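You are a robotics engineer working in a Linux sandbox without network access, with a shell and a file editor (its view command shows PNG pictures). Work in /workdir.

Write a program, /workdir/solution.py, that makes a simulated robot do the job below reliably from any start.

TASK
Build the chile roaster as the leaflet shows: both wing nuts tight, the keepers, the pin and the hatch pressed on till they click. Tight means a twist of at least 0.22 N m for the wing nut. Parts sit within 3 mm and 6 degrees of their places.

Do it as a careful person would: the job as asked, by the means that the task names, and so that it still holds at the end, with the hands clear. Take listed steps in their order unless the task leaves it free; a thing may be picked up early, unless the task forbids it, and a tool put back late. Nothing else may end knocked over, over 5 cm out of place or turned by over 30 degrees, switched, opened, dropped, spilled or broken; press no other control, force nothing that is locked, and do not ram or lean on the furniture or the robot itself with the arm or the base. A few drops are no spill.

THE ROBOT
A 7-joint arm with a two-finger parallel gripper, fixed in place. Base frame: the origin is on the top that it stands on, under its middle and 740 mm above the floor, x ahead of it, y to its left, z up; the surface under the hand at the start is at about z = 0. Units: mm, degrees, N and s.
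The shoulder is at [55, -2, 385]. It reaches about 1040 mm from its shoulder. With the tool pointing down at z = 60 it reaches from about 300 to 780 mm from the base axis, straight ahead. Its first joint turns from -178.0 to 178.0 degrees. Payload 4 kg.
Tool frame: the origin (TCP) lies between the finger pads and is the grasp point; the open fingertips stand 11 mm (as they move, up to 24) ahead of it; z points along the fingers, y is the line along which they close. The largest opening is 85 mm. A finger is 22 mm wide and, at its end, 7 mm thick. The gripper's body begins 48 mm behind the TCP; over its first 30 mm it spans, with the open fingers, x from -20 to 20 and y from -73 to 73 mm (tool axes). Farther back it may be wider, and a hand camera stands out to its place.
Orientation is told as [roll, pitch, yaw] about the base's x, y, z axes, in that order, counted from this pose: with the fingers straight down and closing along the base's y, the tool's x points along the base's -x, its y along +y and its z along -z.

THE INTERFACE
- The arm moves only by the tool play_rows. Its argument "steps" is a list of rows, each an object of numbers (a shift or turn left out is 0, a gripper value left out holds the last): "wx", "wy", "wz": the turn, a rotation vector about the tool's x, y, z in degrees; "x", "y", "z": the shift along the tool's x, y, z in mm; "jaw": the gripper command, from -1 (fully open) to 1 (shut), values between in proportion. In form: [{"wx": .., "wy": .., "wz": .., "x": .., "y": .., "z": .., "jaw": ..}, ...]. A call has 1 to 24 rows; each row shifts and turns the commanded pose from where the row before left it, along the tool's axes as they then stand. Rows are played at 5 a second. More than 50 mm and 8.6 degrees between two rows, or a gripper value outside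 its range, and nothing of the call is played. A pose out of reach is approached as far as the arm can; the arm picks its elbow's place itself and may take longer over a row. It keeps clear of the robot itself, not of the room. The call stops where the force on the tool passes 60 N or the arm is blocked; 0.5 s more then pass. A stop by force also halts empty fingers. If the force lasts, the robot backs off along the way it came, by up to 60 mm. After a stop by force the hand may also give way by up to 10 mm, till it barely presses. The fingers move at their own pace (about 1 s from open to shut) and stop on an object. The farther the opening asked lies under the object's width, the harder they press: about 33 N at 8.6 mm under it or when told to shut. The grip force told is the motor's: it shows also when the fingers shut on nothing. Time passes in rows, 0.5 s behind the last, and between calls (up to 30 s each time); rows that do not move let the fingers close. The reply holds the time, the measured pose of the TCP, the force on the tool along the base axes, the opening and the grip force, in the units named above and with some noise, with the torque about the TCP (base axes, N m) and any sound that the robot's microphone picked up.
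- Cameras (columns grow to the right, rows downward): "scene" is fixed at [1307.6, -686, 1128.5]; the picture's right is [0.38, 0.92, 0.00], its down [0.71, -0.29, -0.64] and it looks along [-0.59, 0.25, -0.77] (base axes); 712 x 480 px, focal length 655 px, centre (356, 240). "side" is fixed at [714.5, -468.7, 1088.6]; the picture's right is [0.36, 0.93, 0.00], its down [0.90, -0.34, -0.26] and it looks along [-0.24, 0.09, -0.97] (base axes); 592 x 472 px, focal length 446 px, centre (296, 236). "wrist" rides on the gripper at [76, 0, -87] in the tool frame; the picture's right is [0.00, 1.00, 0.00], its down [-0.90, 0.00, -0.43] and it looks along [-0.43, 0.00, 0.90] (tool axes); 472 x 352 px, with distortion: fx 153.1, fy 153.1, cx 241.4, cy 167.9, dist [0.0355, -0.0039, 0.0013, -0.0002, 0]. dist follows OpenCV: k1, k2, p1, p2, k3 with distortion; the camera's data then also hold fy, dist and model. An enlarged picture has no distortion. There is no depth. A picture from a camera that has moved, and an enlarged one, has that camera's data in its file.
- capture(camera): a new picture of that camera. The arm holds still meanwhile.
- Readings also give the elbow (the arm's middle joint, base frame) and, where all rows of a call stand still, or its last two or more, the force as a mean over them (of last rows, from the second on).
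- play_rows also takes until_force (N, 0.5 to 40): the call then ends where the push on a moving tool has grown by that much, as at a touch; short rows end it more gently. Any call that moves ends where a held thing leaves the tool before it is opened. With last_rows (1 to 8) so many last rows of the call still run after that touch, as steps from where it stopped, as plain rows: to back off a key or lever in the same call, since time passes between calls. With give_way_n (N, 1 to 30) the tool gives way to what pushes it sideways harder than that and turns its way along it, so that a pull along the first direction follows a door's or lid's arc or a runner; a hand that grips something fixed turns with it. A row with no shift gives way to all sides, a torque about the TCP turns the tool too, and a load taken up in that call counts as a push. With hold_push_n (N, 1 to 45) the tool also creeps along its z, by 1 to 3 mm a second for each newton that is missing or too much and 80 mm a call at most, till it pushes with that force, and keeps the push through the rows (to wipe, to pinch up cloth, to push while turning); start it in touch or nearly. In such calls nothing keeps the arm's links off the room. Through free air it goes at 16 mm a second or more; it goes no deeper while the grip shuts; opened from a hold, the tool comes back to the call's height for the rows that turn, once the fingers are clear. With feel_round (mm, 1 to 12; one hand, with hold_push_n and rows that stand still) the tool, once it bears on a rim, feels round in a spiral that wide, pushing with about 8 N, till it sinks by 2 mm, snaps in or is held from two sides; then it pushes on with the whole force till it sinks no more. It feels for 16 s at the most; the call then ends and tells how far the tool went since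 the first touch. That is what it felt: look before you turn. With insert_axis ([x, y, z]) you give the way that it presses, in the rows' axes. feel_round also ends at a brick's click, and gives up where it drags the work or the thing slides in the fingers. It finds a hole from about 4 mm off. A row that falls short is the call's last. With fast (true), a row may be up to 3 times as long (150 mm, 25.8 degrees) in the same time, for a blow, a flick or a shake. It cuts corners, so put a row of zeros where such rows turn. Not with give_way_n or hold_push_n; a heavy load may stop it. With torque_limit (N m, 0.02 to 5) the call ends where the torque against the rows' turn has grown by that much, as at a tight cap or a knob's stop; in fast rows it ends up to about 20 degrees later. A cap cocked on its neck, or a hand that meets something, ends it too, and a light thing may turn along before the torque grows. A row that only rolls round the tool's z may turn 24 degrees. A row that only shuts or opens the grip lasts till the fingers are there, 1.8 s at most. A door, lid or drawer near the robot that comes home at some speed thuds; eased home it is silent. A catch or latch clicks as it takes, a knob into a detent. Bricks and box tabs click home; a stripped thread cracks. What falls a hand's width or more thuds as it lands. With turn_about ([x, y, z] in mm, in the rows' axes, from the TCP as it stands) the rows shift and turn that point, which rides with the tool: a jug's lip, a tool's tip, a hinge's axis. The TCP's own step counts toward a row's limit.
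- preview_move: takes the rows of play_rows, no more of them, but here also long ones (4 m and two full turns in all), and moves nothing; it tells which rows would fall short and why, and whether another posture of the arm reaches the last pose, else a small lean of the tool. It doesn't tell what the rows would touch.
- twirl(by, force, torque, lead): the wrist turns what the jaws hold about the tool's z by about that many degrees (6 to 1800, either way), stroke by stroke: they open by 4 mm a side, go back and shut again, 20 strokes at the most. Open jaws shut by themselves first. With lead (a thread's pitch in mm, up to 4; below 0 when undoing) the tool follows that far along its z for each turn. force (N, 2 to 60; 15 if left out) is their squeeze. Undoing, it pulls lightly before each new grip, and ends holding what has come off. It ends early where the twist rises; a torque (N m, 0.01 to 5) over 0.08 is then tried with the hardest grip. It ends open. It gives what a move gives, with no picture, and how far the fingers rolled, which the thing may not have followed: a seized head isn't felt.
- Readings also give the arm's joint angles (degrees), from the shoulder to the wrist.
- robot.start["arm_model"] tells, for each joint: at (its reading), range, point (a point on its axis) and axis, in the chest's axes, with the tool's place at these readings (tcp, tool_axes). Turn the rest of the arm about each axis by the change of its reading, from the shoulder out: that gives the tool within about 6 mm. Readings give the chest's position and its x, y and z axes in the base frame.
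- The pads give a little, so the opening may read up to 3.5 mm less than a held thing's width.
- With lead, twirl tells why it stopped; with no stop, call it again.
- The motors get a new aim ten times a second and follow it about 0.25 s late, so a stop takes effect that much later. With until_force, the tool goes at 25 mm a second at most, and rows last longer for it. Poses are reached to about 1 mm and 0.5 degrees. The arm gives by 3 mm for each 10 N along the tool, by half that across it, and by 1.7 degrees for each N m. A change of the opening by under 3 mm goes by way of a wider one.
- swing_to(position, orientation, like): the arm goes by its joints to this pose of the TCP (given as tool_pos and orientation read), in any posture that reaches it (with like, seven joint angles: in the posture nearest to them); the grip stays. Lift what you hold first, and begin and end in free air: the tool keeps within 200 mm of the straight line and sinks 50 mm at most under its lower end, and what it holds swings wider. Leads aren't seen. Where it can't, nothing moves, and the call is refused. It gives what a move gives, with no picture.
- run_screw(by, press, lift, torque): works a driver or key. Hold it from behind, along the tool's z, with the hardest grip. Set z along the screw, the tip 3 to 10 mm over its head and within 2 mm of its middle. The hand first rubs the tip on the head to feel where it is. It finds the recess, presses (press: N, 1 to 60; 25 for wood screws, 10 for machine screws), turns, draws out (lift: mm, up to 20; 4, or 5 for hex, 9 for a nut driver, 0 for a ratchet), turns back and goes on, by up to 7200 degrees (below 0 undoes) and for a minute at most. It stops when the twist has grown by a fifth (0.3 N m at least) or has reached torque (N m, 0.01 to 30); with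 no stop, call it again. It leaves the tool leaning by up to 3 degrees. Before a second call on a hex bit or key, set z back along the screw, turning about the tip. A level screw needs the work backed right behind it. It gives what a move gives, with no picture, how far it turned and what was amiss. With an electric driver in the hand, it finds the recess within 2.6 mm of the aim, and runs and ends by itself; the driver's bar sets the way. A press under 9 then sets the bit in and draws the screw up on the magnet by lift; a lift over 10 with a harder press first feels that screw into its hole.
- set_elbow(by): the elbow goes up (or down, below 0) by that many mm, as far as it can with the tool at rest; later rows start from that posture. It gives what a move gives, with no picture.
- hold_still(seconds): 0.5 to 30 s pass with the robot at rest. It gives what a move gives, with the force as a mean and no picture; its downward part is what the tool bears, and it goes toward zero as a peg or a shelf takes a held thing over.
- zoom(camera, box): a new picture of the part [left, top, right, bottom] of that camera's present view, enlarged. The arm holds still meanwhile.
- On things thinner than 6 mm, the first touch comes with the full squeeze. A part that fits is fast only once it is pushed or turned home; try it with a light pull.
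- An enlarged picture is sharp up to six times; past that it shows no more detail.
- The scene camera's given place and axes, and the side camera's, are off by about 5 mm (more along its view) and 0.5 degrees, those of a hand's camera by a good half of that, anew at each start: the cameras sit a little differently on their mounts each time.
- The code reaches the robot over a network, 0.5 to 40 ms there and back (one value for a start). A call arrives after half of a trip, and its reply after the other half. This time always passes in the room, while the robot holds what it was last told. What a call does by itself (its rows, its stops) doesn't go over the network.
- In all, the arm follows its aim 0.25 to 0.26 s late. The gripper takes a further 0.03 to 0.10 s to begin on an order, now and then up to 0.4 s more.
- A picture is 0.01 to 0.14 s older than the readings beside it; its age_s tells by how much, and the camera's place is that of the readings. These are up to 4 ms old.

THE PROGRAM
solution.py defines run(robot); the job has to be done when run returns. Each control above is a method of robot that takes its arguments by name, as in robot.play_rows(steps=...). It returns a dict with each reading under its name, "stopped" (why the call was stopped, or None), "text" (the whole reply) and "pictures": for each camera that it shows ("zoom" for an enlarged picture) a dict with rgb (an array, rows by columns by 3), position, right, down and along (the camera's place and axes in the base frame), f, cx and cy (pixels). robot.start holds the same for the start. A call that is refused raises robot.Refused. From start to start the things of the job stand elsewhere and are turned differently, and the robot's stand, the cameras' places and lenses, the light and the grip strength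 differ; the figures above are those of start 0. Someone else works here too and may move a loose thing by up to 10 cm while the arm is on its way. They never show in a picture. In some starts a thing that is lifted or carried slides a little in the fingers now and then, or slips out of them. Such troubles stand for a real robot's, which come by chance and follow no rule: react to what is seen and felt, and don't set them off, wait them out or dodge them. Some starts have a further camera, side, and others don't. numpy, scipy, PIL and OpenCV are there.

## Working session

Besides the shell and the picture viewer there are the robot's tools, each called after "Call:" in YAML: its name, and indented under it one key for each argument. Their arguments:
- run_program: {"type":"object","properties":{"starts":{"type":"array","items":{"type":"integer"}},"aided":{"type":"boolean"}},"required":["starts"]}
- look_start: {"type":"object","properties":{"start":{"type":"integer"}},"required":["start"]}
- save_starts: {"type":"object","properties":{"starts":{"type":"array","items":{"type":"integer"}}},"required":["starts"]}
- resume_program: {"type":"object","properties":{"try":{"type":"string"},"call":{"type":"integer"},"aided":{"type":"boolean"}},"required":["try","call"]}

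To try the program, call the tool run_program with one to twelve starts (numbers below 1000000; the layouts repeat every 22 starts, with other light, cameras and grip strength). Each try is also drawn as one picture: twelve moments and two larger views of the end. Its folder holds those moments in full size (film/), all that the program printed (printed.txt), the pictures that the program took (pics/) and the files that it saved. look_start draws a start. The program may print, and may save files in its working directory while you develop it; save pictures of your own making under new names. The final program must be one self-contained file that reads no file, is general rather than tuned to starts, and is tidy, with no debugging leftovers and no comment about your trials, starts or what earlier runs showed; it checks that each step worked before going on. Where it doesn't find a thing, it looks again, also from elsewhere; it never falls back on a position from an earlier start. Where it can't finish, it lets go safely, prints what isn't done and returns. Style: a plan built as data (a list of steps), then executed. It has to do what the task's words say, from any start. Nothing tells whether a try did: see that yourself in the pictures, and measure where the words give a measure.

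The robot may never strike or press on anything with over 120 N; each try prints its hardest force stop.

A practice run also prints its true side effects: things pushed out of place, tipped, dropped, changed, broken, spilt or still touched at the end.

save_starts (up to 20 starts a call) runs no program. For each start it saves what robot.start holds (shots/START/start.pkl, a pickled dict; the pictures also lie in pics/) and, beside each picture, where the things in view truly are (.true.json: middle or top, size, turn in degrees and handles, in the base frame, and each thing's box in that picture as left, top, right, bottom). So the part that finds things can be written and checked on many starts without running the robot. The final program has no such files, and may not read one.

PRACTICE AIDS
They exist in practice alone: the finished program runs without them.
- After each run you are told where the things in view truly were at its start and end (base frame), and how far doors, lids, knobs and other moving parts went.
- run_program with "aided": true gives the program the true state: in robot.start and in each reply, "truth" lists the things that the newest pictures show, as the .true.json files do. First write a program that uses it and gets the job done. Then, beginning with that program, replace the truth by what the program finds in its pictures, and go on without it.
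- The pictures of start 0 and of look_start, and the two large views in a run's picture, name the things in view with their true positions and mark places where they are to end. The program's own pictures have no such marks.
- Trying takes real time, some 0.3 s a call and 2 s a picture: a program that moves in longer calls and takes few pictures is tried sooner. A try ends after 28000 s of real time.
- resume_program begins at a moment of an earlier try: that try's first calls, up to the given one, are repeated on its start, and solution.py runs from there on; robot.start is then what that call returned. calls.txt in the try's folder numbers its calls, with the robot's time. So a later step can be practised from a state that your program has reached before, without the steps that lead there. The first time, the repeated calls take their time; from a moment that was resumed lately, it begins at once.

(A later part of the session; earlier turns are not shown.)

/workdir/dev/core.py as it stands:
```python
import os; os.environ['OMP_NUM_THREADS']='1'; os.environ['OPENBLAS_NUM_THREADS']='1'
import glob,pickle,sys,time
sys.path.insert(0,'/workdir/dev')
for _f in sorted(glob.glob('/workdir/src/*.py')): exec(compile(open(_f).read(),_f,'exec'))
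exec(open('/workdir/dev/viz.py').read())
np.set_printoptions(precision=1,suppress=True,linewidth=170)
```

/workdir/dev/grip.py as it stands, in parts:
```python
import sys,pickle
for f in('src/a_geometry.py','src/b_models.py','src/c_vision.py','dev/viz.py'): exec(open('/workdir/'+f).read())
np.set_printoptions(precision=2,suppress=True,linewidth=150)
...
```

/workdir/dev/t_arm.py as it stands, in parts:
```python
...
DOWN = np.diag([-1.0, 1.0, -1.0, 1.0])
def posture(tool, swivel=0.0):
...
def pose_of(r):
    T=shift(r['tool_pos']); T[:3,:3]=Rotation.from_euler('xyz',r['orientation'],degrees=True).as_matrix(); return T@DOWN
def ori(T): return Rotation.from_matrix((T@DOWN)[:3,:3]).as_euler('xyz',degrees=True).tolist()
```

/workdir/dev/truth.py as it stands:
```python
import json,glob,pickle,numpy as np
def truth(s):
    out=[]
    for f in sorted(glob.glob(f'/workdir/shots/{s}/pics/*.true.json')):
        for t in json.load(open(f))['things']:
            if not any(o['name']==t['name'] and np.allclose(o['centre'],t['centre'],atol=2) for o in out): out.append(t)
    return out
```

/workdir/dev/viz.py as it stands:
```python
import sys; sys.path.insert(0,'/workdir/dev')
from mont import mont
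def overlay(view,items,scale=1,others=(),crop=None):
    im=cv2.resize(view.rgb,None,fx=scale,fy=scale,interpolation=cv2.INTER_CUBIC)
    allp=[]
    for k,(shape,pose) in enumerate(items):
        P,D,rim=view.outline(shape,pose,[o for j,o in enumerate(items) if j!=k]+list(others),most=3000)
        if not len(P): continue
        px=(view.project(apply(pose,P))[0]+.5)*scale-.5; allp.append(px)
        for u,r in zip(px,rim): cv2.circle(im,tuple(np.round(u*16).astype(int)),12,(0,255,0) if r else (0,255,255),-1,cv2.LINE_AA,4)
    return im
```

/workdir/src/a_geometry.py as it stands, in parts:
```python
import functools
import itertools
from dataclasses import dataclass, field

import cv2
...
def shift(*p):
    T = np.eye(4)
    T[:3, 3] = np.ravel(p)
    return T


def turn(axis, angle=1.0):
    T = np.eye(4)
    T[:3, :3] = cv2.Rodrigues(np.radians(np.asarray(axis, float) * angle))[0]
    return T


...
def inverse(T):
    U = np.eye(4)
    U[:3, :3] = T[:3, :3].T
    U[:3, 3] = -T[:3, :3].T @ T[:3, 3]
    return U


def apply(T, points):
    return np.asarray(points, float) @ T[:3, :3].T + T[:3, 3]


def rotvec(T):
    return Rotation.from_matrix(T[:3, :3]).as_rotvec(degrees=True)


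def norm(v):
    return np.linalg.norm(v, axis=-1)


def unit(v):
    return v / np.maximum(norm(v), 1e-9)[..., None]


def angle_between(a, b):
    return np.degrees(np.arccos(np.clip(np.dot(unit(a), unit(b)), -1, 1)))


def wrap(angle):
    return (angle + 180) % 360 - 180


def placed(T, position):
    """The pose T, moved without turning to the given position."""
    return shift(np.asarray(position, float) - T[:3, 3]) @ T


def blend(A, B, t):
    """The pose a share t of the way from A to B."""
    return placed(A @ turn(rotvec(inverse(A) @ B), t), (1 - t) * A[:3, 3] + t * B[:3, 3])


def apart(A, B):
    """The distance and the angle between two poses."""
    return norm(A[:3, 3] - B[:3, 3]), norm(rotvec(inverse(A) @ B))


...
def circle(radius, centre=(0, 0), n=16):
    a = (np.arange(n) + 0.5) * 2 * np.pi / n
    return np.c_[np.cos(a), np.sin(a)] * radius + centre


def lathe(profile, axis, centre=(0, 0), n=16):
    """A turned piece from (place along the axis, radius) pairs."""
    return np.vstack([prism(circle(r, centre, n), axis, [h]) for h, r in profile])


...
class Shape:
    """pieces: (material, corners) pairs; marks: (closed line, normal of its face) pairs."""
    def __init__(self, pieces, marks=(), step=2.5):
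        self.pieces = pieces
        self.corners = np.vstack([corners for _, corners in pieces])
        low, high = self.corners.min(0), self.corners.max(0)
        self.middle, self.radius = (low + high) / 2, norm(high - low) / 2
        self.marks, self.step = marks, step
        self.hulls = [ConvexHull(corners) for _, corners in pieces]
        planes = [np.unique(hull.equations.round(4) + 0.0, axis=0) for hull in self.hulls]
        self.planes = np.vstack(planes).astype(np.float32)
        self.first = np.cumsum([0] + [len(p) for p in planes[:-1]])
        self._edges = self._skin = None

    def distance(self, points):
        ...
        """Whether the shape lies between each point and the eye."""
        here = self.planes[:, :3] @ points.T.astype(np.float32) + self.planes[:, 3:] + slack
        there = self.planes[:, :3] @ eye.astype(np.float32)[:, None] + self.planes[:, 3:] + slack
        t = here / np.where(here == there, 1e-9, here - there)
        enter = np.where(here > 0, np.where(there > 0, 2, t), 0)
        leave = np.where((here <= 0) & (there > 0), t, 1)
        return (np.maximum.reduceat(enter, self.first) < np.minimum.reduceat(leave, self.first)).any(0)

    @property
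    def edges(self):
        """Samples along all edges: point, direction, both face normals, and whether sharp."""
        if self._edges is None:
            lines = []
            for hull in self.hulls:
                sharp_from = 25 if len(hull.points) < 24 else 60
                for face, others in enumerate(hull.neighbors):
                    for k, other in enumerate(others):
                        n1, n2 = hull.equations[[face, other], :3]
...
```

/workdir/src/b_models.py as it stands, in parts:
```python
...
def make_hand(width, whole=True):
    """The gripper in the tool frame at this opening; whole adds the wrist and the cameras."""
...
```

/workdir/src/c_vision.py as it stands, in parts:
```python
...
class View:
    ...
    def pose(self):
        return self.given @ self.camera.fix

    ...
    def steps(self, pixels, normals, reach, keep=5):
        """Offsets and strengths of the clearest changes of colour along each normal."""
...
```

Call:
run_program:
  starts: [1,9]

```text
start 1: the program ran to its end; ended at 63 s after 31 calls; force stops 0; side effects: none; picture: runs/008_start1/film.png
truly, at the start (base frame, mm): roaster base middle [484.0, 278.0, 19.0], turned 10.0 degrees; roaster upright middle [-22.0, 427.0, 56.0], turned -172.0 degrees; roaster upright middle [452.0, 464.0, 56.0], turned -27.0 degrees; flame spreader middle [771.0, 443.0, 8.0], turned 147.0 degrees; mesh drum middle [145.0, 292.0, 46.0], turned -178.0 degrees; crank middle [293.0, 458.0, 35.0], turned -115.0 degrees; wing nut middle [402.0, 558.0, 11.0], turned 78.0 degrees; axle keeper middle [363.0, 493.0, 9.0], turned 133.0 degrees; wing nut middle [174.0, 416.0, 11.0], turned -49.0 degrees; axle keeper middle [571.0, 449.0, 9.0], turned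 -44.0 degrees; drum hatch middle [725.0, 265.0, 15.0], turned 115.0 degrees; linch pin middle [335.0, 517.0, 19.0], turned 116.0 degrees; chile roaster leaflet middle [453.0, 34.0, 133.0], turned 176.0 degrees; crank holder middle [95.0, 440.0, 46.0], turned 180.0 degrees
truly, at the end (base frame, mm): roaster base middle [484.0, 278.0, 19.0], turned 10.0 degrees; roaster upright middle [-22.0, 427.0, 56.0], turned -172.0 degrees; roaster upright middle [452.0, 464.0, 56.0], turned -27.0 degrees; flame spreader middle [771.0, 443.0, 8.0], turned 147.0 degrees; mesh drum middle [145.0, 292.0, 46.0], turned -178.0 degrees; crank middle [293.0, 458.0, 35.0], turned -115.0 degrees; wing nut middle [402.0, 558.0, 11.0], turned 78.0 degrees; axle keeper middle [363.0, 493.0, 9.0], turned 133.0 degrees; wing nut middle [174.0, 416.0, 11.0], turned -49.0 degrees; axle keeper middle [571.0, 449.0, 9.0], turned -44.0 degrees; drum hatch middle [725.0, 265.0, 15.0], turned 115.0 degrees; linch pin middle [335.0, 517.0, 19.0], turned 116.0 degrees; chile roaster leaflet middle [453.0, 34.0, 133.0], turned 176.0 degrees; crank holder middle [95.0, 440.0, 46.0], turned 180.0 degrees
4, 92, 2, 65, 158] 
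swing [60, 23, 0, 92, 0, 65, -160] 33.6 [ 0.2 -0.  -0.1] [ 0.  -0.3  0.3] [61, 23, 2, 92, 0, 65, -159] 
swing [10, 44, 0, 56, 0, 81, -100] 37.4 [ 0.  -0.5  0.2] [0.1 0.3 0.2] [11, 44, 2, 55, -2, 81, -99] 
refused [ 90.   16.9  -0.  101.1  -0.   61.9 100. ] it found no way there; nothing moved
swing [30, 47, 0, 72, 0, 16, 0] 43.1 [ 0.3 -0.3 -0.3] [-0.1 -0.  -0.3] [30, 47, -1, 72, 3, 16, -2] 
swing [30, 38, 0, 92, 0, 49, 0] 45.6 [-0.  -0.1  0.1] [ 0.  -0.2 -0.1] [30, 38, 0, 92, 1, 49, 0] 
time: 45.6
tool_pos: [493.0, 249.9, 200.1]
orientation: [0.1, 0.2, -150.1]
ft_force: [0.5, 0.1, 0.5]
wrist_torque: [-0.01, -0.01, -0.01]
width: 85.4
finger_force: 0.1
joint angles: [29.6, 38.3, -0.5, 92.5, 0.6, 48.9, -0.5]
elbow: [288.4, 123.7, 713.5]
chest position: [-0.1, -0.0, 384.7]
chest axes: [[1.0, 0.0, 0.0], [0.0, 1.0, 0.0], [0.0, 0.0, 1.0]]
 row 46.4 [0.4 0.3 0.3] [-0.   0.4 -0.1] [29, 39, -1, 92, 0, 50, 0] 
 row 47.1 [-0.5  0.  -0.7] [ 0.  -0.2  0.4] [30, 38, -1, 93, 1, 49, 0] 
 row 47.8 [-0.6  0.2  0.5] [ 0.  -0.2 -0.1] [30, 38, 0, 92, 1, 49, -1] 
 row 48.9 [-1.1 -1.  -0.3] [ 0.1  0.2 -0.1] [29, 48, -1, 96, 1, 36, 0] 
 row 49.6 [-0.   0.5  0. ] [ 0.1  0.3 -0.1] [29, 49, -1, 95, 1, 36, 0] 
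 row 50.4 [ 1.1 -0.1 -0.1] [-0.3 -0.1 -0.1] [30, 49, 0, 95, 1, 36, -1] 
 row 51.1 [ 0.3  0.7 -0.1] [-0.3 -0.1 -0.1] [30, 48, 0, 95, 1, 36, -1] 
 row 51.8 [-0.2 -0.6  1.2] [0.1 0.3 0.5] [29, 48, -1, 95, 1, 36, 0] 
 row 52.5 [-0.2 -0.4  0. ] [ 0.4 -0.1 -0.1] [29, 48, -1, 96, 1, 36, 0] 
 row 53.3 [ 0.6 -0.4 -1. ] [-0.3 -0.1 -0.1] [30, 49, 0, 95, 1, 36, -1] 
 row 54.0 [-0.2  0.6  0. ] [ 0.1  0.3 -0. ] [29, 49, -1, 95, 1, 36, 0] 
 row 54.7 [-0.   0.2  0.3] [-0.2 -0.2 -0.1] [30, 48, 0, 95, 1, 36, -1] 
 row 55.4 [-0.4  0.6  0.2] [ 0.1  0.2 -0. ] [29, 48, -1, 95, 1, 36, 0] 
 row 56.1 [ 0.6 -1.3 -0.9] [ 0.1  0.3 -0. ] [29, 49, -1, 95, 1, 36, 0] 
 row 56.9 [0.8 0.1 0.9] [ 0.2 -0.5 -0.1] [30, 48, 0, 96, 1, 35, -1] 
 row 57.6 [-0.9  0.3 -0.5] [-0.3 -0.1  0. ] [30, 48, 0, 96, 1, 36, -1] 
 row 58.3 [-0.1 -0.2 -0.9] [ 0.1  0.2 -0. ] [29, 49, -1, 95, 1, 36, 0] 
 row 59.0 [0.3 0.4 0.3] [ 0.   0.1 -0. ] [29, 49, -1, 95, 1, 37, 0] 
 row 59.8 [0.3 0.3 0.2] [ 0.   0.1 -0. ] [29, 49, -1, 95, 1, 37, 0] 
 row 60.5 [0.4 0.3 0.3] [-0.2 -0.   0. ] [29, 49, -1, 95, 1, 37, 0] 
 row 61.2 [-0.1 -0.3  0.3] [ 0.2 -0.3  0. ] [29, 48, -1, 96, 1, 36, 0] 
 row 61.9 [-1.2 -0.1 -0.7] [-0.3  0.1  0.4] [29, 49, -1, 95, 1, 36, 0] 
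 row 62.6 [0.8 0.  0.7] [ 0.2 -0.4 -0.4] [29, 48, -1, 96, 0, 36, -1]

start 9: the program ran to its end; ended at 29 s after 21 calls; force stops 0; side effects: none; picture: runs/008_start9/film.png
truly, at the start (base frame, mm): roaster base middle [180.0, 513.0, 19.0], turned -135.0 degrees; roaster upright middle [-7.0, 364.0, 56.0], turned 102.0 degrees; roaster upright middle [389.0, 841.0, 56.0], turned 129.0 degrees; flame spreader middle [464.0, 690.0, 8.0], turned 89.0 degrees; mesh drum middle [200.0, 335.0, 46.0], turned -136.0 degrees; crank middle [-170.0, 259.0, 35.0], turned 90.0 degrees; wing nut middle [331.0, 655.0, 11.0], turned -70.0 degrees; axle keeper middle [111.0, 601.0, 9.0], turned 58.0 degrees; wing nut middle [-80.0, 476.0, 11.0], turned 163.0 degrees; axle keeper middle [300.0, 463.0, 9.0], turned -130.0 degrees; drum hatch middle [387.0, 514.0, 15.0], turned -134.0 degrees; linch pin middle [-96.0, 218.0, 19.0], turned -91.0 degrees; crank holder middle [-103.0, 308.0, 46.0], turned -135.0 degrees; chile roaster leaflet middle [422.0, 258.0, 133.0], turned -142.0 degrees
truly, at the end (base frame, mm): roaster base middle [180.0, 513.0, 19.0], turned -135.0 degrees; roaster upright middle [-7.0, 364.0, 56.0], turned 102.0 degrees; roaster upright middle [389.0, 841.0, 56.0], turned 129.0 degrees; flame spreader middle [464.0, 690.0, 8.0], turned 89.0 degrees; mesh drum middle [200.0, 335.0, 46.0], turned -136.0 degrees; crank middle [-170.0, 259.0, 35.0], turned 90.0 degrees; wing nut middle [331.0, 655.0, 11.0], turned -70.0 degrees; axle keeper middle [111.0, 601.0, 9.0], turned 58.0 degrees; wing nut middle [-80.0, 476.0, 11.0], turned 163.0 degrees; axle keeper middle [300.0, 463.0, 9.0], turned -130.0 degrees; drum hatch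 middle [387.0, 514.0, 15.0], turned -134.0 degrees; linch pin middle [-96.0, 218.0, 19.0], turned -91.0 degrees; crank holder middle [-103.0, 308.0, 46.0], turned -135.0 degrees
refused [ 95.   23.3   0.  123.2  -0.   33.5  -0. ] it found no way there; nothing moved
refused [103.   23.3   0.  123.2  -0.   33.5  -0. ] it found no way there; nothing moved
refused [110.   23.3   0.  123.2  -0.   33.5   0. ] it found no way there; nothing moved
refused [118.   23.3   0.  123.2  -0.   33.5  -0. ] it found no way there; nothing moved
refused [125.   23.3  -0.  123.2  -0.   33.5   0. ] it found no way there; nothing moved
refused [132.   23.3  -0.  123.2   0.   33.5   0. ] it found no way there; nothing moved
swing [80, 23, 0, 109, 0, 48, 0] 5.4 [0.  0.2 0.2] [0.  0.1 0.1] [78, 24, -2, 109, 1, 48, 0] 
swing [42, 34, -56, 109, 34, 56, -33] 8.4 [ 0.3 -0.2 -0.1] [-0.1  0.   0.1] [44, 34, -53, 107, 33, 55, -32] 
swing [32, 53, -85, 109, 55, 75, -55] 10.5 [ 0.1 -0.3  0.1] [ 0.2 -0.   0.1] [34, 56, -86, 108, 58, 77, -56] 
refused [118.1  33.5  56.1 108.8 -33.6  55.9  33.4] it found no way there; nothing moved
swing [80, 23, 0, 109, 0, 48, 0] 15.0 [ 0.  -0.3  0.3] [0.  0.2 0. ] [79, 23, -1, 109, 0, 48, 0] 
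 row 16.3 [ 0.9 -2.3 -0.2] [-0.2 -0.1  0. ] [82, 24, -3, 122, 2, 34, -2] 
 row 17.6 [ 0.9 -0.1  0.2] [ 0.  -0.2  0.1] [87, 24, -5, 121, 4, 34, -4] 
 row 18.9 [ 0.3 -1.9 -0.2] [ 0.3  0.1 -0.1] [88, 25, -12, 122, 8, 34, -8] 
 row 20.3 [-0.9 -1.2 -0.7] [-0.3 -0.2  0.1] [89, 26, -18, 121, 14, 36, -14] 
 row 21.6 [ 0.3 -1.1  0.5] [-0.   0.1 -0.2] [90, 27, -25, 121, 19, 36, -19] 
 row 22.9 [ 1.  -1.1  0.2] [ 0.3 -0.2 -0. ] [90, 28, -33, 121, 26, 38, -26] 
 row 24.2 [ 0.5 -1.8 -0.3] [0.  0.  0.1] [90, 31, -42, 121, 32, 40, -32] 
 row 26.0 [ 0.9 -0.7  0.2] [-0.2  0.1 -0. ] [91, 34, -50, 120, 39, 43, -39] 
 row 27.7 [ 1.2 -0.8  0.8] [ 0.3 -0.  -0.3] [92, 38, -59, 120, 46, 48, -47] 
 row 29.0 [ 0.4 -1.8 -0.1] [-0.1  0.1  0.1] [97, 41, -63, 120, 49, 50, -50]
```

```bash
cd /workdir; head -5 runs/008_start1/printed.txt; cat runs/007_start10/printed.txt | head -24 | cut -c1-150; cat runs/008_start1/calls.txt | head -5 | cut -c1-200
```

```text
swing [60, 23, 0, 92, 0, 65, 0] 7.5 [-0.4  0.2 -0.2] [0.1 0.2 0. ] [59, 23, -1, 92, 0, 65, 0] 
swing [60, 23, 0, 92, 0, 65, 5] 8.5 [ 0.1 -0.1 -0.2] [ 0.   0.1 -0.1] [58, 23, -2, 92, 1, 65, 4] 
swing [60, 23, 0, 92, 0, 65, 160] 16.9 [0.4 0.1 0. ] [ 0.1 -0.1 -0.1] [57, 23, -4, 92, 2, 65, 158] 
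swing [60, 23, 0, 92, 0, 65, -160] 33.6 [ 0.2 -0.  -0.1] [ 0.  -0.3  0.3] [61, 23, 2, 92, 0, 65, -159] 
swing [10, 44, 0, 56, 0, 81, -100] 37.4 [ 0.  -0.5  0.2] [0.1 0.3 0.2] [11, 44, 2, 55, -2, 81, -99] 
go 3.7 [514.1, 245.7, 220.5] [-0.1, 0.0, 78.2] [-0.5, 0.5, 0.7] 85.1 [-3, 89, -114, 86, 91, 114, 175] 
zero 4.5 [513.4, 246.1, 220.0] [-0.2, 0.1, 78.3] [0.17, 0.59, 0.13] 85.1 [-3, 89, -114, 86, 91, 114, 175] 
zero 5.2 [513.4, 246.1, 220.0] [-0.2, 0.1, 78.3] [0.19, -0.37, 0.25] 85.1 [-3, 89, -114, 86, 91, 114, 175] 
+0.5 6.0 [512.6, 245.5, 220.1] [-0.1, 0.0, 78.4] [0.2, -1.1, -0.2] 85.1 [-3, 89, -113, 86, 90, 113, 175] 
+0.5 6.7 [512.9, 244.1, 219.8] [-0.2, 0.1, 78.3] [0.1, -0.5, 0.0] 85.1 [-4, 88, -112, 86, 90, 112, 175] 
+0.5 7.5 [512.9, 244.2, 220.0] [-0.1, 0.1, 78.3] [-0.5, -0.3, -0.4] 85.1 [-4, 88, -112, 86, 90, 112, 175] 
-0.5 8.2 [512.8, 244.2, 219.9] [-0.1, 0.1, 78.3] [0.3, -0.1, 1.5] 85.1 [-4, 88, -112, 86, 90, 112, 175] 
-0.5 8.9 [513.3, 245.0, 220.0] [-0.1, 0.0, 78.3] [0.3, -0.6, -0.4] 85.1 [-4, 89, -113, 86, 90, 113, 175] 
-0.5 9.7 [513.3, 244.8, 219.9] [-0.1, 0.1, 78.3] [-0.3, -0.6, -0.2] 85.1 [-4, 89, -113, 86, 90, 113, 175] 
+x 10.7 [505.2, 210.9, 219.5] [-0.2, 0.1, 78.5] [-0.3, -0.3, -0.1] 85.1 [-9, 86, -109, 91, 86, 109, 175] stopped in row 1: the arm was blocked (forear
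-x 11.4 [513.8, 248.0, 219.1] [-0.1, 0.2, 78.3] [0.0, 0.8, -0.3] 85.1 [-4, 86, -109, 86, 87, 109, 176] 
+x 12.5 [505.2, 213.5, 219.1] [-0.4, 0.2, 78.5] [0.0, 0.0, -0.5] 85.1 [-10, 84, -107, 91, 84, 107, 175] stopped in row 1: the arm was blocked (forearm
-x 13.2 [514.6, 248.5, 217.8] [-0.2, 0.3, 78.2] [-0.7, -1.1, -0.1] 85.1 [-4, 86, -109, 86, 88, 109, 175] 
+x 14.1 [506.8, 212.4, 218.2] [-0.4, 0.1, 78.4] [0.7, 0.5, 0.6] 85.1 [-10, 85, -108, 91, 85, 108, 175] 
-x 14.9 [514.1, 250.2, 219.2] [-0.2, 0.3, 78.2] [-0.3, 0.0, -0.6] 85.1 [-4, 86, -109, 86, 88, 110, 175] 
z0 15.8 [514.0, 250.2, 219.1] [-0.3, 0.2, 78.3] [0.4, -0.2, 0.02] 85.1 [-4, 86, -109, 86, 88, 110, 175] 
fast 17.8 [493.4, 234.8, 218.8] [-0.4, -0.3, -18.1] [0.4, 0.3, 0.9] 85.1 [-3, 51, -58, 91, 47, 66, 96] 
z0 18.5 [493.1, 234.8, 218.7] [-0.3, -0.3, -17.8] [0.13, 0.16, 0.1] 85.1 [-4, 51, -58, 91, 47, 66, 96] 
shut 20.3 [493.6, 235.4, 218.6] [-0.3, -0.3, -17.8] [-0.05, -0.07, -0.16] 0.0 [-3, 51, -58, 91, 47, 66, 96] 
low 25.0 [560.2, 220.0, 40.9] [0.1, 0.0, 179.9] [0.8, 0.6, 0.2] 0.0 [17, 60, -12, 84, 18, 38, -37] 
touch 27.6 [559.8, 219.2, 23.8] [0.1, 0.0, 180.0] [-0.9, -0.8, 1.1] 0.0 [17, 62, -12, 84, 18, 36, -37] stopped in row 10: the force on the tool change
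time: 27.6
tool_pos: [559.8, 219.2, 23.8]
orientation: [0.1, 0.0, 180.0]
1 7.5 s swing_to
2 8.5 s swing_to
3 16.9 s swing_to
4 33.6 s swing_to
5 37.4 s swing_to
```

```bash
cd /workdir; cat > solution.py <<'E'
exec(open('/workdir/dev/core.py').read())
exec(open('/workdir/dev/t_arm.py').read())
def run(robot):
    last=[robot.start]
    def P(tag,T=None):
        r=last[0]; e=''
        A=pose_of(r); e=(A[:3,3]-T[:3,3],rotvec(A@inverse(T)))
        print(tag,r['time'],*e,np.round(r['joint angles'],1).tolist() if tag[0] in 'ser' else '',r['stopped'] or '')
    def swing(T,sw=0):
        q=posture(T,sw)
        last[0]=robot.swing_to(position=T[:3,3].tolist(),orientation=ori(T),like=q.tolist()); P('swing',T)
    def T(az,r,z,roll,lean=0): return shift(60,0,0)@turn(Z,az)@shift(r,0,z)@turn(Y,-lean)@turn(Z,180+roll)@DOWN
    A=T(30,500,200,100); swing(A)
    def play(tag,rows,**k):
        nonlocal A
        for r in rows: A=A@shift(r.get('x',0),r.get('y',0),r.get('z',0))@turn([r.get('wx',0),r.get('wy',0),r.get('wz',0)])
        last[0]=robot.play_rows(steps=rows,**k); P(tag,A)
    if robot.start['tool_pos'][0]>150:
        for i in range(2): play('zero',[dict(x=0)]*2)
        for i in range(5): play('x+',[dict(x=.3)])
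        for i in range(5): play('x-',[dict(x=-.3)])
        for i in range(4): play('y+',[dict(y=.3)])
        for i in range(4): play('z+',[dict(z=3)])
        for i in range(2): play('zero',[dict(x=0)]*4)
        for i in range(3): play('Z+',[dict(z=2)]*5,until_force=5)
        for i in range(2): swing(A)
    else:
        play('big',[dict(x=40)]*3)
        for i in range(3): play('zero',[dict(x=0)]*2)
        play('big',[dict(y=40)]*3+[dict(x=0)]*3)
        play('big',[dict(x=-40,y=-30)]*3+[dict(x=0)]*3)
        play('big',[dict(z=40)]*2+[dict(x=0)]*3)
        play('big',[dict(z=-40)]*2+[dict(x=0)]*3)
        play('roll',[dict(wz=24)]*8)
        last[0]=robot.set_elbow(by=300); P('elbow',A); print(last[0]['text'][:200])
        play('roll',[dict(wz=-16,x=1)]*12,fast=True)
        last[0]=robot.set_elbow(by=300); P('elbow',A)
        last[0]=robot.set_elbow(by=300); P('elbow',A)
        play('roll',[dict(wz=8,x=-1)]*12)
        last[0]=robot.set_elbow(by=300); P('elbow',A)
E
```

```text
(no output)
```

Call:
run_program:
  starts: [1,9]

```text
start 1: the program ran to its end; ended at 26 s after 28 calls; force stops 0; side effects: none; picture: runs/009_start1/film.png
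truly, at the start (base frame, mm): roaster base middle [484.0, 278.0, 19.0], turned 10.0 degrees; roaster upright middle [-22.0, 427.0, 56.0], turned -172.0 degrees; roaster upright middle [452.0, 464.0, 56.0], turned -27.0 degrees; flame spreader middle [771.0, 443.0, 8.0], turned 147.0 degrees; mesh drum middle [145.0, 292.0, 46.0], turned -178.0 degrees; crank middle [293.0, 458.0, 35.0], turned -115.0 degrees; wing nut middle [402.0, 558.0, 11.0], turned 78.0 degrees; axle keeper middle [363.0, 493.0, 9.0], turned 133.0 degrees; wing nut middle [174.0, 416.0, 11.0], turned -49.0 degrees; axle keeper middle [571.0, 449.0, 9.0], turned -44.0 degrees; drum hatch middle [725.0, 265.0, 15.0], turned 115.0 degrees; linch pin middle [335.0, 517.0, 19.0], turned 116.0 degrees; chile roaster leaflet middle [453.0, 34.0, 133.0], turned 176.0 degrees; crank holder middle [95.0, 440.0, 46.0], turned 180.0 degrees
truly, at the end (base frame, mm): roaster base middle [484.0, 278.0, 19.0], turned 10.0 degrees; roaster upright middle [-22.0, 427.0, 56.0], turned -172.0 degrees; roaster upright middle [452.0, 464.0, 56.0], turned -27.0 degrees; flame spreader middle [771.0, 443.0, 8.0], turned 147.0 degrees; mesh drum middle [145.0, 292.0, 46.0], turned -178.0 degrees; crank middle [293.0, 458.0, 35.0], turned -115.0 degrees; wing nut middle [402.0, 558.0, 11.0], turned 78.0 degrees; axle keeper middle [363.0, 493.0, 9.0], turned 133.0 degrees; wing nut middle [174.0, 416.0, 11.0], turned -49.0 degrees; axle keeper middle [571.0, 449.0, 9.0], turned -44.0 degrees; drum hatch middle [725.0, 265.0, 15.0], turned 115.0 degrees; linch pin middle [335.0, 517.0, 19.0], turned 116.0 degrees; chile roaster leaflet middle [453.0, 34.0, 133.0], turned 176.0 degrees
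swing 2.6 [-0.2 -0.2 -0.7] [ 0.1 -0.  -0.1] [29.4, 38.4, -0.5, 92.4, 0.3, 49.1, 99.9] 
zero 3.5 [-0.   0.2  0.4] [0. 0. 0.]  
zero 4.4 [-0.   0.2  0.5] [0.  0.  0.1]  
x+ 5.1 [ 0.2 -0.   0.5] [0.  0.  0.1]  
x+ 5.9 [ 0.4 -0.3  0.5] [0. 0. 0.]  
x+ 6.6 [ 0.6 -0.5  0.5] [0.  0.  0.1]  
x+ 7.3 [-0.3  0.2  0.2] [0.  0.  0.1]  
x+ 8.0 [-0.  -0.   0.3] [0. 0. 0.]  
x- 8.8 [-0.2  0.2  0.2] [0. 0. 0.]  
x- 9.5 [-0.4  0.4  0.2] [0. 0. 0.]  
x- 10.2 [ 0.3 -0.3  0.3] [0. 0. 0.]  
x- 10.9 [-0.  -0.   0.2] [0. 0. 0.]  
x- 11.6 [-0.2  0.2  0.2] [0. 0. 0.]  
y+ 12.3 [ 0.6 -0.6  0.5] [0. 0. 0.]  
y+ 13.1 [ 0.1 -0.8  0.3] [0. 0. 0.]  
y+ 13.8 [-0.  -1.   0.4] [0. 0. 0.]  
y+ 14.5 [ 0.5 -0.2  0. ] [0.  0.  0.1]  
z+ 15.2 [ 0.4 -0.2 -0.4] [-0.1  0.1  0.1]  
z+ 16.0 [ 0.8 -0.2 -0.8] [0.  0.  0.1]  
z+ 16.7 [ 0.9 -0.1  0.2] [0.  0.  0.1]  
z+ 17.4 [ 0.8 -0.3 -0.3] [-0.1  0.1  0.1]  
zero 18.7 [ 1.  -0.2  0. ] [0.  0.  0.1]  
zero 20.0 [ 1.  -0.2  0. ] [0.  0.  0.1]  
Z+ 21.6 [0.8 0.4 1.2] [0.  0.  0.1]  
Z+ 23.1 [ 0.1 -0.1  0.7] [0.  0.  0.1]  
Z+ 24.6 [-0.  -0.4  1. ] [0.  0.  0.1]  
swing 25.4 [ 0.2 -0.2  0.5] [0.  0.  0.1] [29.3, 42.5, -0.9, 93.8, 0.8, 43.8, 99.5] 
swing 26.1 [ 0.3 -0.2  0.6] [0.  0.  0.1] [29.3, 42.5, -0.9, 93.8, 0.8, 43.8, 99.5]

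start 9: the program ran to its end; ended at 29 s after 16 calls; force stops 1, the hardest at 69 N; side effects: none; picture: runs/009_start9/film.png
truly, at the start (base frame, mm): roaster base middle [180.0, 513.0, 19.0], turned -135.0 degrees; roaster upright middle [-7.0, 364.0, 56.0], turned 102.0 degrees; roaster upright middle [389.0, 841.0, 56.0], turned 129.0 degrees; flame spreader middle [464.0, 690.0, 8.0], turned 89.0 degrees; mesh drum middle [200.0, 335.0, 46.0], turned -136.0 degrees; crank middle [-170.0, 259.0, 35.0], turned 90.0 degrees; wing nut middle [331.0, 655.0, 11.0], turned -70.0 degrees; axle keeper middle [111.0, 601.0, 9.0], turned 58.0 degrees; wing nut middle [-80.0, 476.0, 11.0], turned 163.0 degrees; axle keeper middle [300.0, 463.0, 9.0], turned -130.0 degrees; drum hatch middle [387.0, 514.0, 15.0], turned -134.0 degrees; linch pin middle [-96.0, 218.0, 19.0], turned -91.0 degrees; crank holder middle [-103.0, 308.0, 46.0], turned -135.0 degrees; chile roaster leaflet middle [422.0, 258.0, 133.0], turned -142.0 degrees
truly, at the end (base frame, mm): roaster base middle [180.0, 513.0, 19.0], turned -135.0 degrees; roaster upright middle [-7.0, 364.0, 56.0], turned 102.0 degrees; roaster upright middle [389.0, 841.0, 56.0], turned 129.0 degrees; flame spreader middle [464.0, 690.0, 8.0], turned 89.0 degrees; mesh drum middle [200.0, 335.0, 46.0], turned -136.0 degrees; crank middle [-170.0, 259.0, 35.0], turned 90.0 degrees; wing nut middle [331.0, 655.0, 11.0], turned -70.0 degrees; axle keeper middle [111.0, 601.0, 9.0], turned 58.0 degrees; wing nut middle [-80.0, 476.0, 11.0], turned 163.0 degrees; axle keeper middle [300.0, 463.0, 9.0], turned -130.0 degrees; drum hatch middle [387.0, 514.0, 15.0], turned -134.0 degrees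; linch pin middle [-96.0, 218.0, 19.0], turned -91.0 degrees; chile roaster leaflet middle [453.0, 203.0, 133.0], turned -135.0 degrees
swing 3.1 [-0.  -0.8  1.1] [ 0.2  0.1 -0. ] [28.3, 38.4, -2.1, 92.2, 1.4, 49.4, 99.2] 
big 4.2 [-0.6  0.4  1.4] [-0.1 -0.1 -0.1]  
zero 5.1 [-0.5  0.3  1.3] [0.1 0.1 0. ]  
zero 6.0 [-0.5  0.3  1.4] [0.1 0.1 0. ]  
zero 7.0 [-0.5  0.3  1.4] [0.1 0.1 0. ]  
big 8.7 [-1.6 -1.3 -0.4] [0.1 0.1 0. ]  
big 10.4 [-0.6  0.5  2. ] [ 0.4 -0.2  0.3]  
big 11.5 [-6.6 18.7 46.7] [ 2.3 -2.   1.8]  stopped in row 3: the force on the tool passed its limit at 69 N (the readings are from after the stop); the commanded pose is now the measured one
big 13.1 [-7.1 16.6 46.2] [ 2.2 -1.8  1.5]  
roll 16.4 [-7.9 16.3 46.1] [ 2.2 -2.1  1.4] [67.4, 51.3, 68.0, 87.5, -51.2, 72.8, -53.4] 
elbow 18.7 [-7.  15.9 46.1] [ 2.2 -2.1  1.6] [45.1, 37.4, 22.1, 86.4, -17.1, 56.6, -78.7] 
time: 18.7
tool_pos: [509.0, 285.2, 246.1]
orientation: [-2.9, -0.9, 119.6]
ft_force: [-0.4, 0.5, 0.3]
wrist_torque: [-0.02, 0.02, -0.02]
width: 84.9
finger_force: 0.1
joint angles: [45.1, 37.4, 22.1,
roll 22.8 [-7.9 16.7 48.8] [  2.3  -2.3 -18.7] [9.4, 43.9, -41.2, 83.2, 31.6, 61.4, 54.8] stopped in row 12: the arm was blocked (upper arm on something outside); the commanded pose is now the measured one
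elbow 24.4 [-8.  16.8 48.7] [  2.2  -2.2 -18.7] [23.9, 38.0, -14.1, 83.9, 10.3, 56.2, 70.9] 
elbow 25.3 [-7.9 16.7 48.8] [  2.2  -2.2 -18.8] [23.8, 38.0, -14.1, 83.9, 10.3, 56.2, 70.8] 
roll 28.3 [-10.9  18.1  48.5] [  2.1  -2.2 -18.8] [37.6, 36.1, 9.8, 86.4, -7.3, 55.0, -10.6] 
elbow 29.1 [-11.3  18.   48.9] [  2.3  -2.3 -18.8] [37.5, 35.9, 9.7, 86.6, -7.3, 54.9, -10.6]
```

```bash
cd /workdir
python - <<'E'
s=open('src/a_geometry.py').read()
s=s.replace('''import functools
import itertools
''','''import functools
import heapq
import itertools
''')
s=s.replace('''        low, high = self.corners.min(0), self.corners.max(0)
        self.middle, self.radius = (low + high) / 2, norm(high - low) / 2
''','''        self.low, self.high = self.corners.min(0), self.corners.max(0)
        self.middle, self.radius = (self.low + self.high) / 2, norm(self.high - self.low) / 2
''')
s=s.replace('''        self._edges = self._skin = None
''','')
a=s.index('    @property\n    def edges')
s=s[:a]+'''    @functools.cached_property
    def edges(self):
        """Samples along all edges: point, direction, both face normals, and whether sharp."""
        lines = []
        for hull in self.hulls:
            sharp_from = 25 if len(hull.points) < 24 else 60
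            for face, others in enumerate(hull.neighbors):
                for k, other in enumerate(others):
                    n1, n2 = hull.equations[[face, other], :3]
                    if other > face and n1 @ n2 < 0.9995:
                        a, b = hull.points[np.delete(hull.simplices[face], k)]
                        lines.append((a, b, n1, n2, angle_between(n1, n2) > sharp_from))
        for line, normal in self.marks:
            lines += [(a, b, normal, normal, True) for a, b in zip(line, np.roll(line, 1, 0))]
        a, b, n1, n2, sharp = map(np.array, zip(*lines))
        count = np.maximum(1, norm(b - a) // self.step).astype(int)
        i = np.repeat(np.arange(len(a)), count)
        t = np.concatenate([(np.arange(n) + 0.5) / n for n in count])[:, None]
        P, D, n1, n2, sharp = a[i] + t * (b - a)[i], unit(b - a)[i], n1[i], n2[i], sharp[i]
        is_mark = (n1 == n2).all(1)
        side = np.cross(D, n1)
        inside = sum(self.distance(P + u * n1 + v * side) < 0 for u, v in circle(0.4, n=12))
        seam = (inside == 6) & (np.sum(n1 * n2, 1) < 0.9) | (inside > 10)
        keep = is_mark | ~seam
        return P[keep], D[keep], n1[keep], n2[keep], sharp[keep]

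    @functools.cached_property
    def skin(self):
        """Samples over the outer faces: point, normal and material."""
        rng, parts = np.random.default_rng(0), []
        cell = max(self.step, np.sqrt(sum(hull.area for hull in self.hulls) / 900))
        for (material, _), hull in zip(self.pieces, self.hulls):
            corners = hull.points[hull.simplices]
            area = norm(np.cross(corners[:, 1] - corners[:, 0], corners[:, 2] - corners[:, 0]))
            i = rng.choice(len(area), int(hull.area / cell ** 2) + 4, p=area / area.sum())
            P = np.einsum("nk,nkd->nd", rng.dirichlet((1, 1, 1), len(i)), corners[i])
            parts.append((P, hull.equations[i, :3], np.full(len(i), material)))
        P, N, material = (np.concatenate(column) for column in zip(*parts))
        keep = self.distance(P + 0.3 * N) > 0
        return P[keep], N[keep], material[keep]

    @functools.cached_property
    def cloud(self):
        """Points on corners and edges, where a first touch comes."""
        points = np.vstack([self.corners, self.edges[0]])
        return points[np.unique(points // (1.5 * self.step), axis=0, return_index=True)[1]]


def gap(one, pose, other, other_pose, within):
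    """The distance between two placed shapes, if it is under within."""
    if norm(apply(pose, one.middle) - apply(other_pose, other.middle)) > one.radius + other.radius + within:
        return within
    least, relative = within, inverse(other_pose) @ pose
    for a, b, T in ((one, other, relative), (other, one, inverse(relative))):
        points = apply(T, a.cloud)
        points = points[((points > b.low - within) & (points < b.high + within)).all(1)]
        if len(points):
            least = min(least, b.distance(points).min())
    return least
'''
s=s.replace('''def placed(T, position):''','''def frame(y, z, origin=(0, 0, 0)):
    """The pose with this z axis and, as nearly as can be, this y axis."""
    T, z = shift(origin), unit(np.asarray(z, float))
    x = unit(np.cross(y, z))
    T[:3, :3] = np.c_[x, np.cross(z, x), z]
    return T


def placed(T, position):''')
open('src/a_geometry.py','w').write(s)
E
sed -i 's/\bgap\b/miss/g; s/\bgaps\b/misses/g' src/c_vision.py; sed -i "s/Each sample's miss to its edge in mm, its weight, and how the miss grows/Each sample's miss of its edge in mm, its weight, and how the miss grows/" src/c_vision.py
cat > src/d_arm.py <<'E'


# ----------------------------------------------------------------------------
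# The arm: its postures, and the robot's controls told in poses.
# ----------------------------------------------------------------------------

SHOULDER = np.array([60.0, 0.0, 385.0])
UPPER_ARM, FOREARM, WRIST = 420.8, 314.4, 309.5
DOWN = np.diag([-1.0, 1.0, -1.0, 1.0])
LINKS = [Shape([("steel", lathe([(start, 52), (length + 40, 52)], 2, n=8))], step=20)
         for start, length in ((0, UPPER_ARM), (-40, FOREARM))]
MAST_AZIMUTH = 84    # the upper arm keeps to this side of the mast on the stand


class Setback(Exception):
    """Something didn't go as planned; the step may be tried again."""


def link_poses(q):
    """The poses of the upper arm, the forearm and the tool at these joint angles."""
    upper = shift(SHOULDER) @ turn(Z, q[0]) @ turn(Y, q[1])
    fore = upper @ shift(0, 0, UPPER_ARM) @ turn(Z, -q[2]) @ turn(Y, q[3])
    wrist = fore @ shift(0, 0, FOREARM) @ turn(Z, -q[4]) @ turn(Y, q[5])
    return upper, fore, wrist @ turn(Z, 180 - q[6]) @ shift(0, 0, WRIST)


def posture(tool):
    """Joint angles that reach this pose with the elbow as high as the mast allows, or None."""
    reach = apply(tool, (0, 0, -WRIST)) - SHOULDER
    span, line = norm(reach), unit(reach)
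    if not 275 < span < 724 or norm(reach[:2]) < 200:
        return None
    along = (UPPER_ARM ** 2 - FOREARM ** 2 + span ** 2) / (2 * span)
    up = np.sqrt(UPPER_ARM ** 2 - along ** 2) * unit(Z - line * line[2])
    for swivel in range(0, 61, 6):
        elbow = along * line + apply(turn(line, swivel), up)
        q1, q2 = np.degrees(np.arctan2(elbow[1], elbow[0])), angle_between(elbow, Z)
        if q1 < MAST_AZIMUTH:
            break
    else:
        return None
    upper = turn(Z, q1) @ turn(Y, q2)
    fore = (reach - elbow) @ upper[:3, :3]
    q3, q4 = np.degrees(np.arctan2(-fore[1], fore[0])), angle_between(fore, Z)
    M = inverse(upper @ turn(Z, -q3) @ turn(Y, q4)) @ tool
    q5, q6 = -np.degrees(np.arctan2(M[1, 2], M[0, 2])), angle_between(M[:3, 2], Z)
    q7 = -np.degrees(np.arctan2(-M[2, 1], M[2, 0]))
    if abs(q5) > 110:
        q5, q6, q7 = wrap(q5 + 180), -q6, wrap(q7 + 180)
    return np.array([q1, q2, q3, q4, q5, q6, q7]) if abs(q6) < 112 and abs(q7) < 166 else None


class Arm:
    """pose is the measured pose of the tool and aim the commanded one."""

    def __init__(self, robot):
        self.robot = robot
        self.take(robot.start)

    def take(self, reply, aim=None):
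        self.reply, self.stopped = reply, reply["stopped"]
        self.pose = shift(reply["tool_pos"])
        self.pose[:3, :3] = Rotation.from_euler("xyz", reply["orientation"], degrees=True).as_matrix() @ DOWN[:3, :3]
        self.aim = self.pose if aim is None or self.stopped else aim
        self.joints, self.width = np.array(reply["joint angles"]), reply["width"]
        self.force = np.array(reply.get("mean force", reply["ft_force"]))
        self.torque = np.array(reply["wrist_torque"])

    def follow(self, poses, rest=0, **options):
        """Plays one row to each pose; returns whether the last one was reached unstopped."""
        poses = list(poses) + [poses[-1]] * rest
        for first in range(0, len(poses), 24):
            batch, rows = poses[first:first + 24], []
            for before, after in zip([self.aim, *batch], batch):
                step = inverse(before) @ after
                rows.append(dict(zip(("x", "y", "z", "wx", "wy", "wz"), np.r_[step[:3, 3], rotvec(step)].round(4).tolist())))
            self.take(self.robot.play_rows(steps=rows, **options), batch[-1])
            if self.stopped:
                return False
        return True

    def line(self, goal, stride=35.0, rest=0, **options):
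        distance, angle = apart(self.aim, goal)
        count = int(max(distance / stride, angle / 7.0)) + 1
        return self.follow([blend(self.aim, goal, (i + 1) / count) for i in range(count)], rest, **options)

    def move(self, goal, stride=35.0, rest=0, **options):
        """A straight move that is expected to meet nothing."""
        if not self.line(goal, stride, rest, **options):
            raise Setback(f"a move was stopped ({self.stopped})")

    def swing(self, goal, like):
        orientation = Rotation.from_matrix((goal @ DOWN)[:3, :3]).as_euler("xyz", degrees=True)
        try:
            self.take(self.robot.swing_to(position=goal[:3, 3].tolist(), orientation=orientation.tolist(),
                                          like=like.tolist()), goal)
        except self.robot.Refused:
            return False
        if self.stopped:
            raise Setback(f"a swing was stopped ({self.stopped})")
        return True

    def open(self, width):
        self.take(self.robot.play_rows(steps=[{"jaw": float(np.clip(1 - width / 42.5, -1, 1))}]), self.aim)

    def shut(self):
        self.open(0)

    def press(self, way, force, rows=5, **options):
        """Pushes along way with this force."""
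        axis = (way @ self.aim[:3, :3]).tolist()
        self.take(self.robot.play_rows(steps=[{"z": 0}] * rows, hold_push_n=force, insert_axis=axis, **options))

    def links(self):
        return list(zip(LINKS, link_poses(self.joints)))
E
python - <<'E'
exec(open('/workdir/dev/core.py').read())
for s in (0,1,3):
    d=pickle.load(open(f'shots/{s}/start.pkl','rb'))
    class R: start=d
    a=Arm(R); q=posture(a.pose); print(q,a.joints,apart(link_poses(q)[2],a.pose),apart(link_poses(a.joints)[2],a.pose))
t=time.time(); h=make_hand(20); print(len(h.cloud),len(h.planes),time.time()-t,{k:len(v.cloud) for k,v in SHAPES.items()})
t=time.time()
for i in range(100): g=gap(h,shift(126,0,45)@turn(Z,90)@DOWN,SHAPES['upright'],shift(126,0,14),30)
print(g,time.time()-t)
t=time.time()
for i in range(100): posture(a.pose)
print(time.time()-t)
print({k:(v if k!='rgb' else v.shape) for k,v in d['pictures']['wrist'].items()})
E
```

```text
[ -67.5   33.1    0.    86.    -0.    61.  -112.4] [ -64.7   33.     4.7   86.1   -2.9   61.  -109.9] (np.float64(1.2710574864626038e-13), np.float64(2.3821622197820915e-14)) (np.float64(1.6610200345819783), np.float64(0.05810608604732067))
[ 39.4  21.4   0.   99.8  -0.   58.8 140.6] [ 29.   22.3 -14.1  99.4   6.1  59.  134.8] (np.float64(1.2710574864626038e-13), np.float64(1.7697214953056562e-14)) (np.float64(3.165343268629938), np.float64(0.09816914876853264))
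[ 76.2  38.1   0.   83.   -0.   59.  103.8] [ 74.8  38.2  -2.1  82.8   1.5  59.  102.8] (np.float64(1.2710574864626038e-13), np.float64(3.704346548392089e-15)) (np.float64(1.8720479589761985), np.float64(0.03775051036038202))
1195 160 0.17728948593139648 {'base': 436, 'upright': 443, 'nut': 264, 'spreader': 282, 'drum': 552, 'keeper': 128, 'crank': 564, 'pin': 332, 'hatch': 448, 'holder': 457, 'leaflet': 311, 'stand': 1888}
-6.008707 0.1780073642730713
0.05347394943237305
{'position': array([109.1, 513.8, 331.7]), 'right': array([-0.,  1.,  0.]), 'down': array([0.9, 0. , 0.4]), 'along': array([ 0.4,  0. , -0.9]), 'f': 153.1, 'cx': 241.4, 'cy': 167.9, 'fy': 153.1, 'dist': array([ 0., -0.,  0., -0.,  0.]), 'model': 'radial', 'age_s': 0.032, 'rgb': (352, 472, 3)}
```

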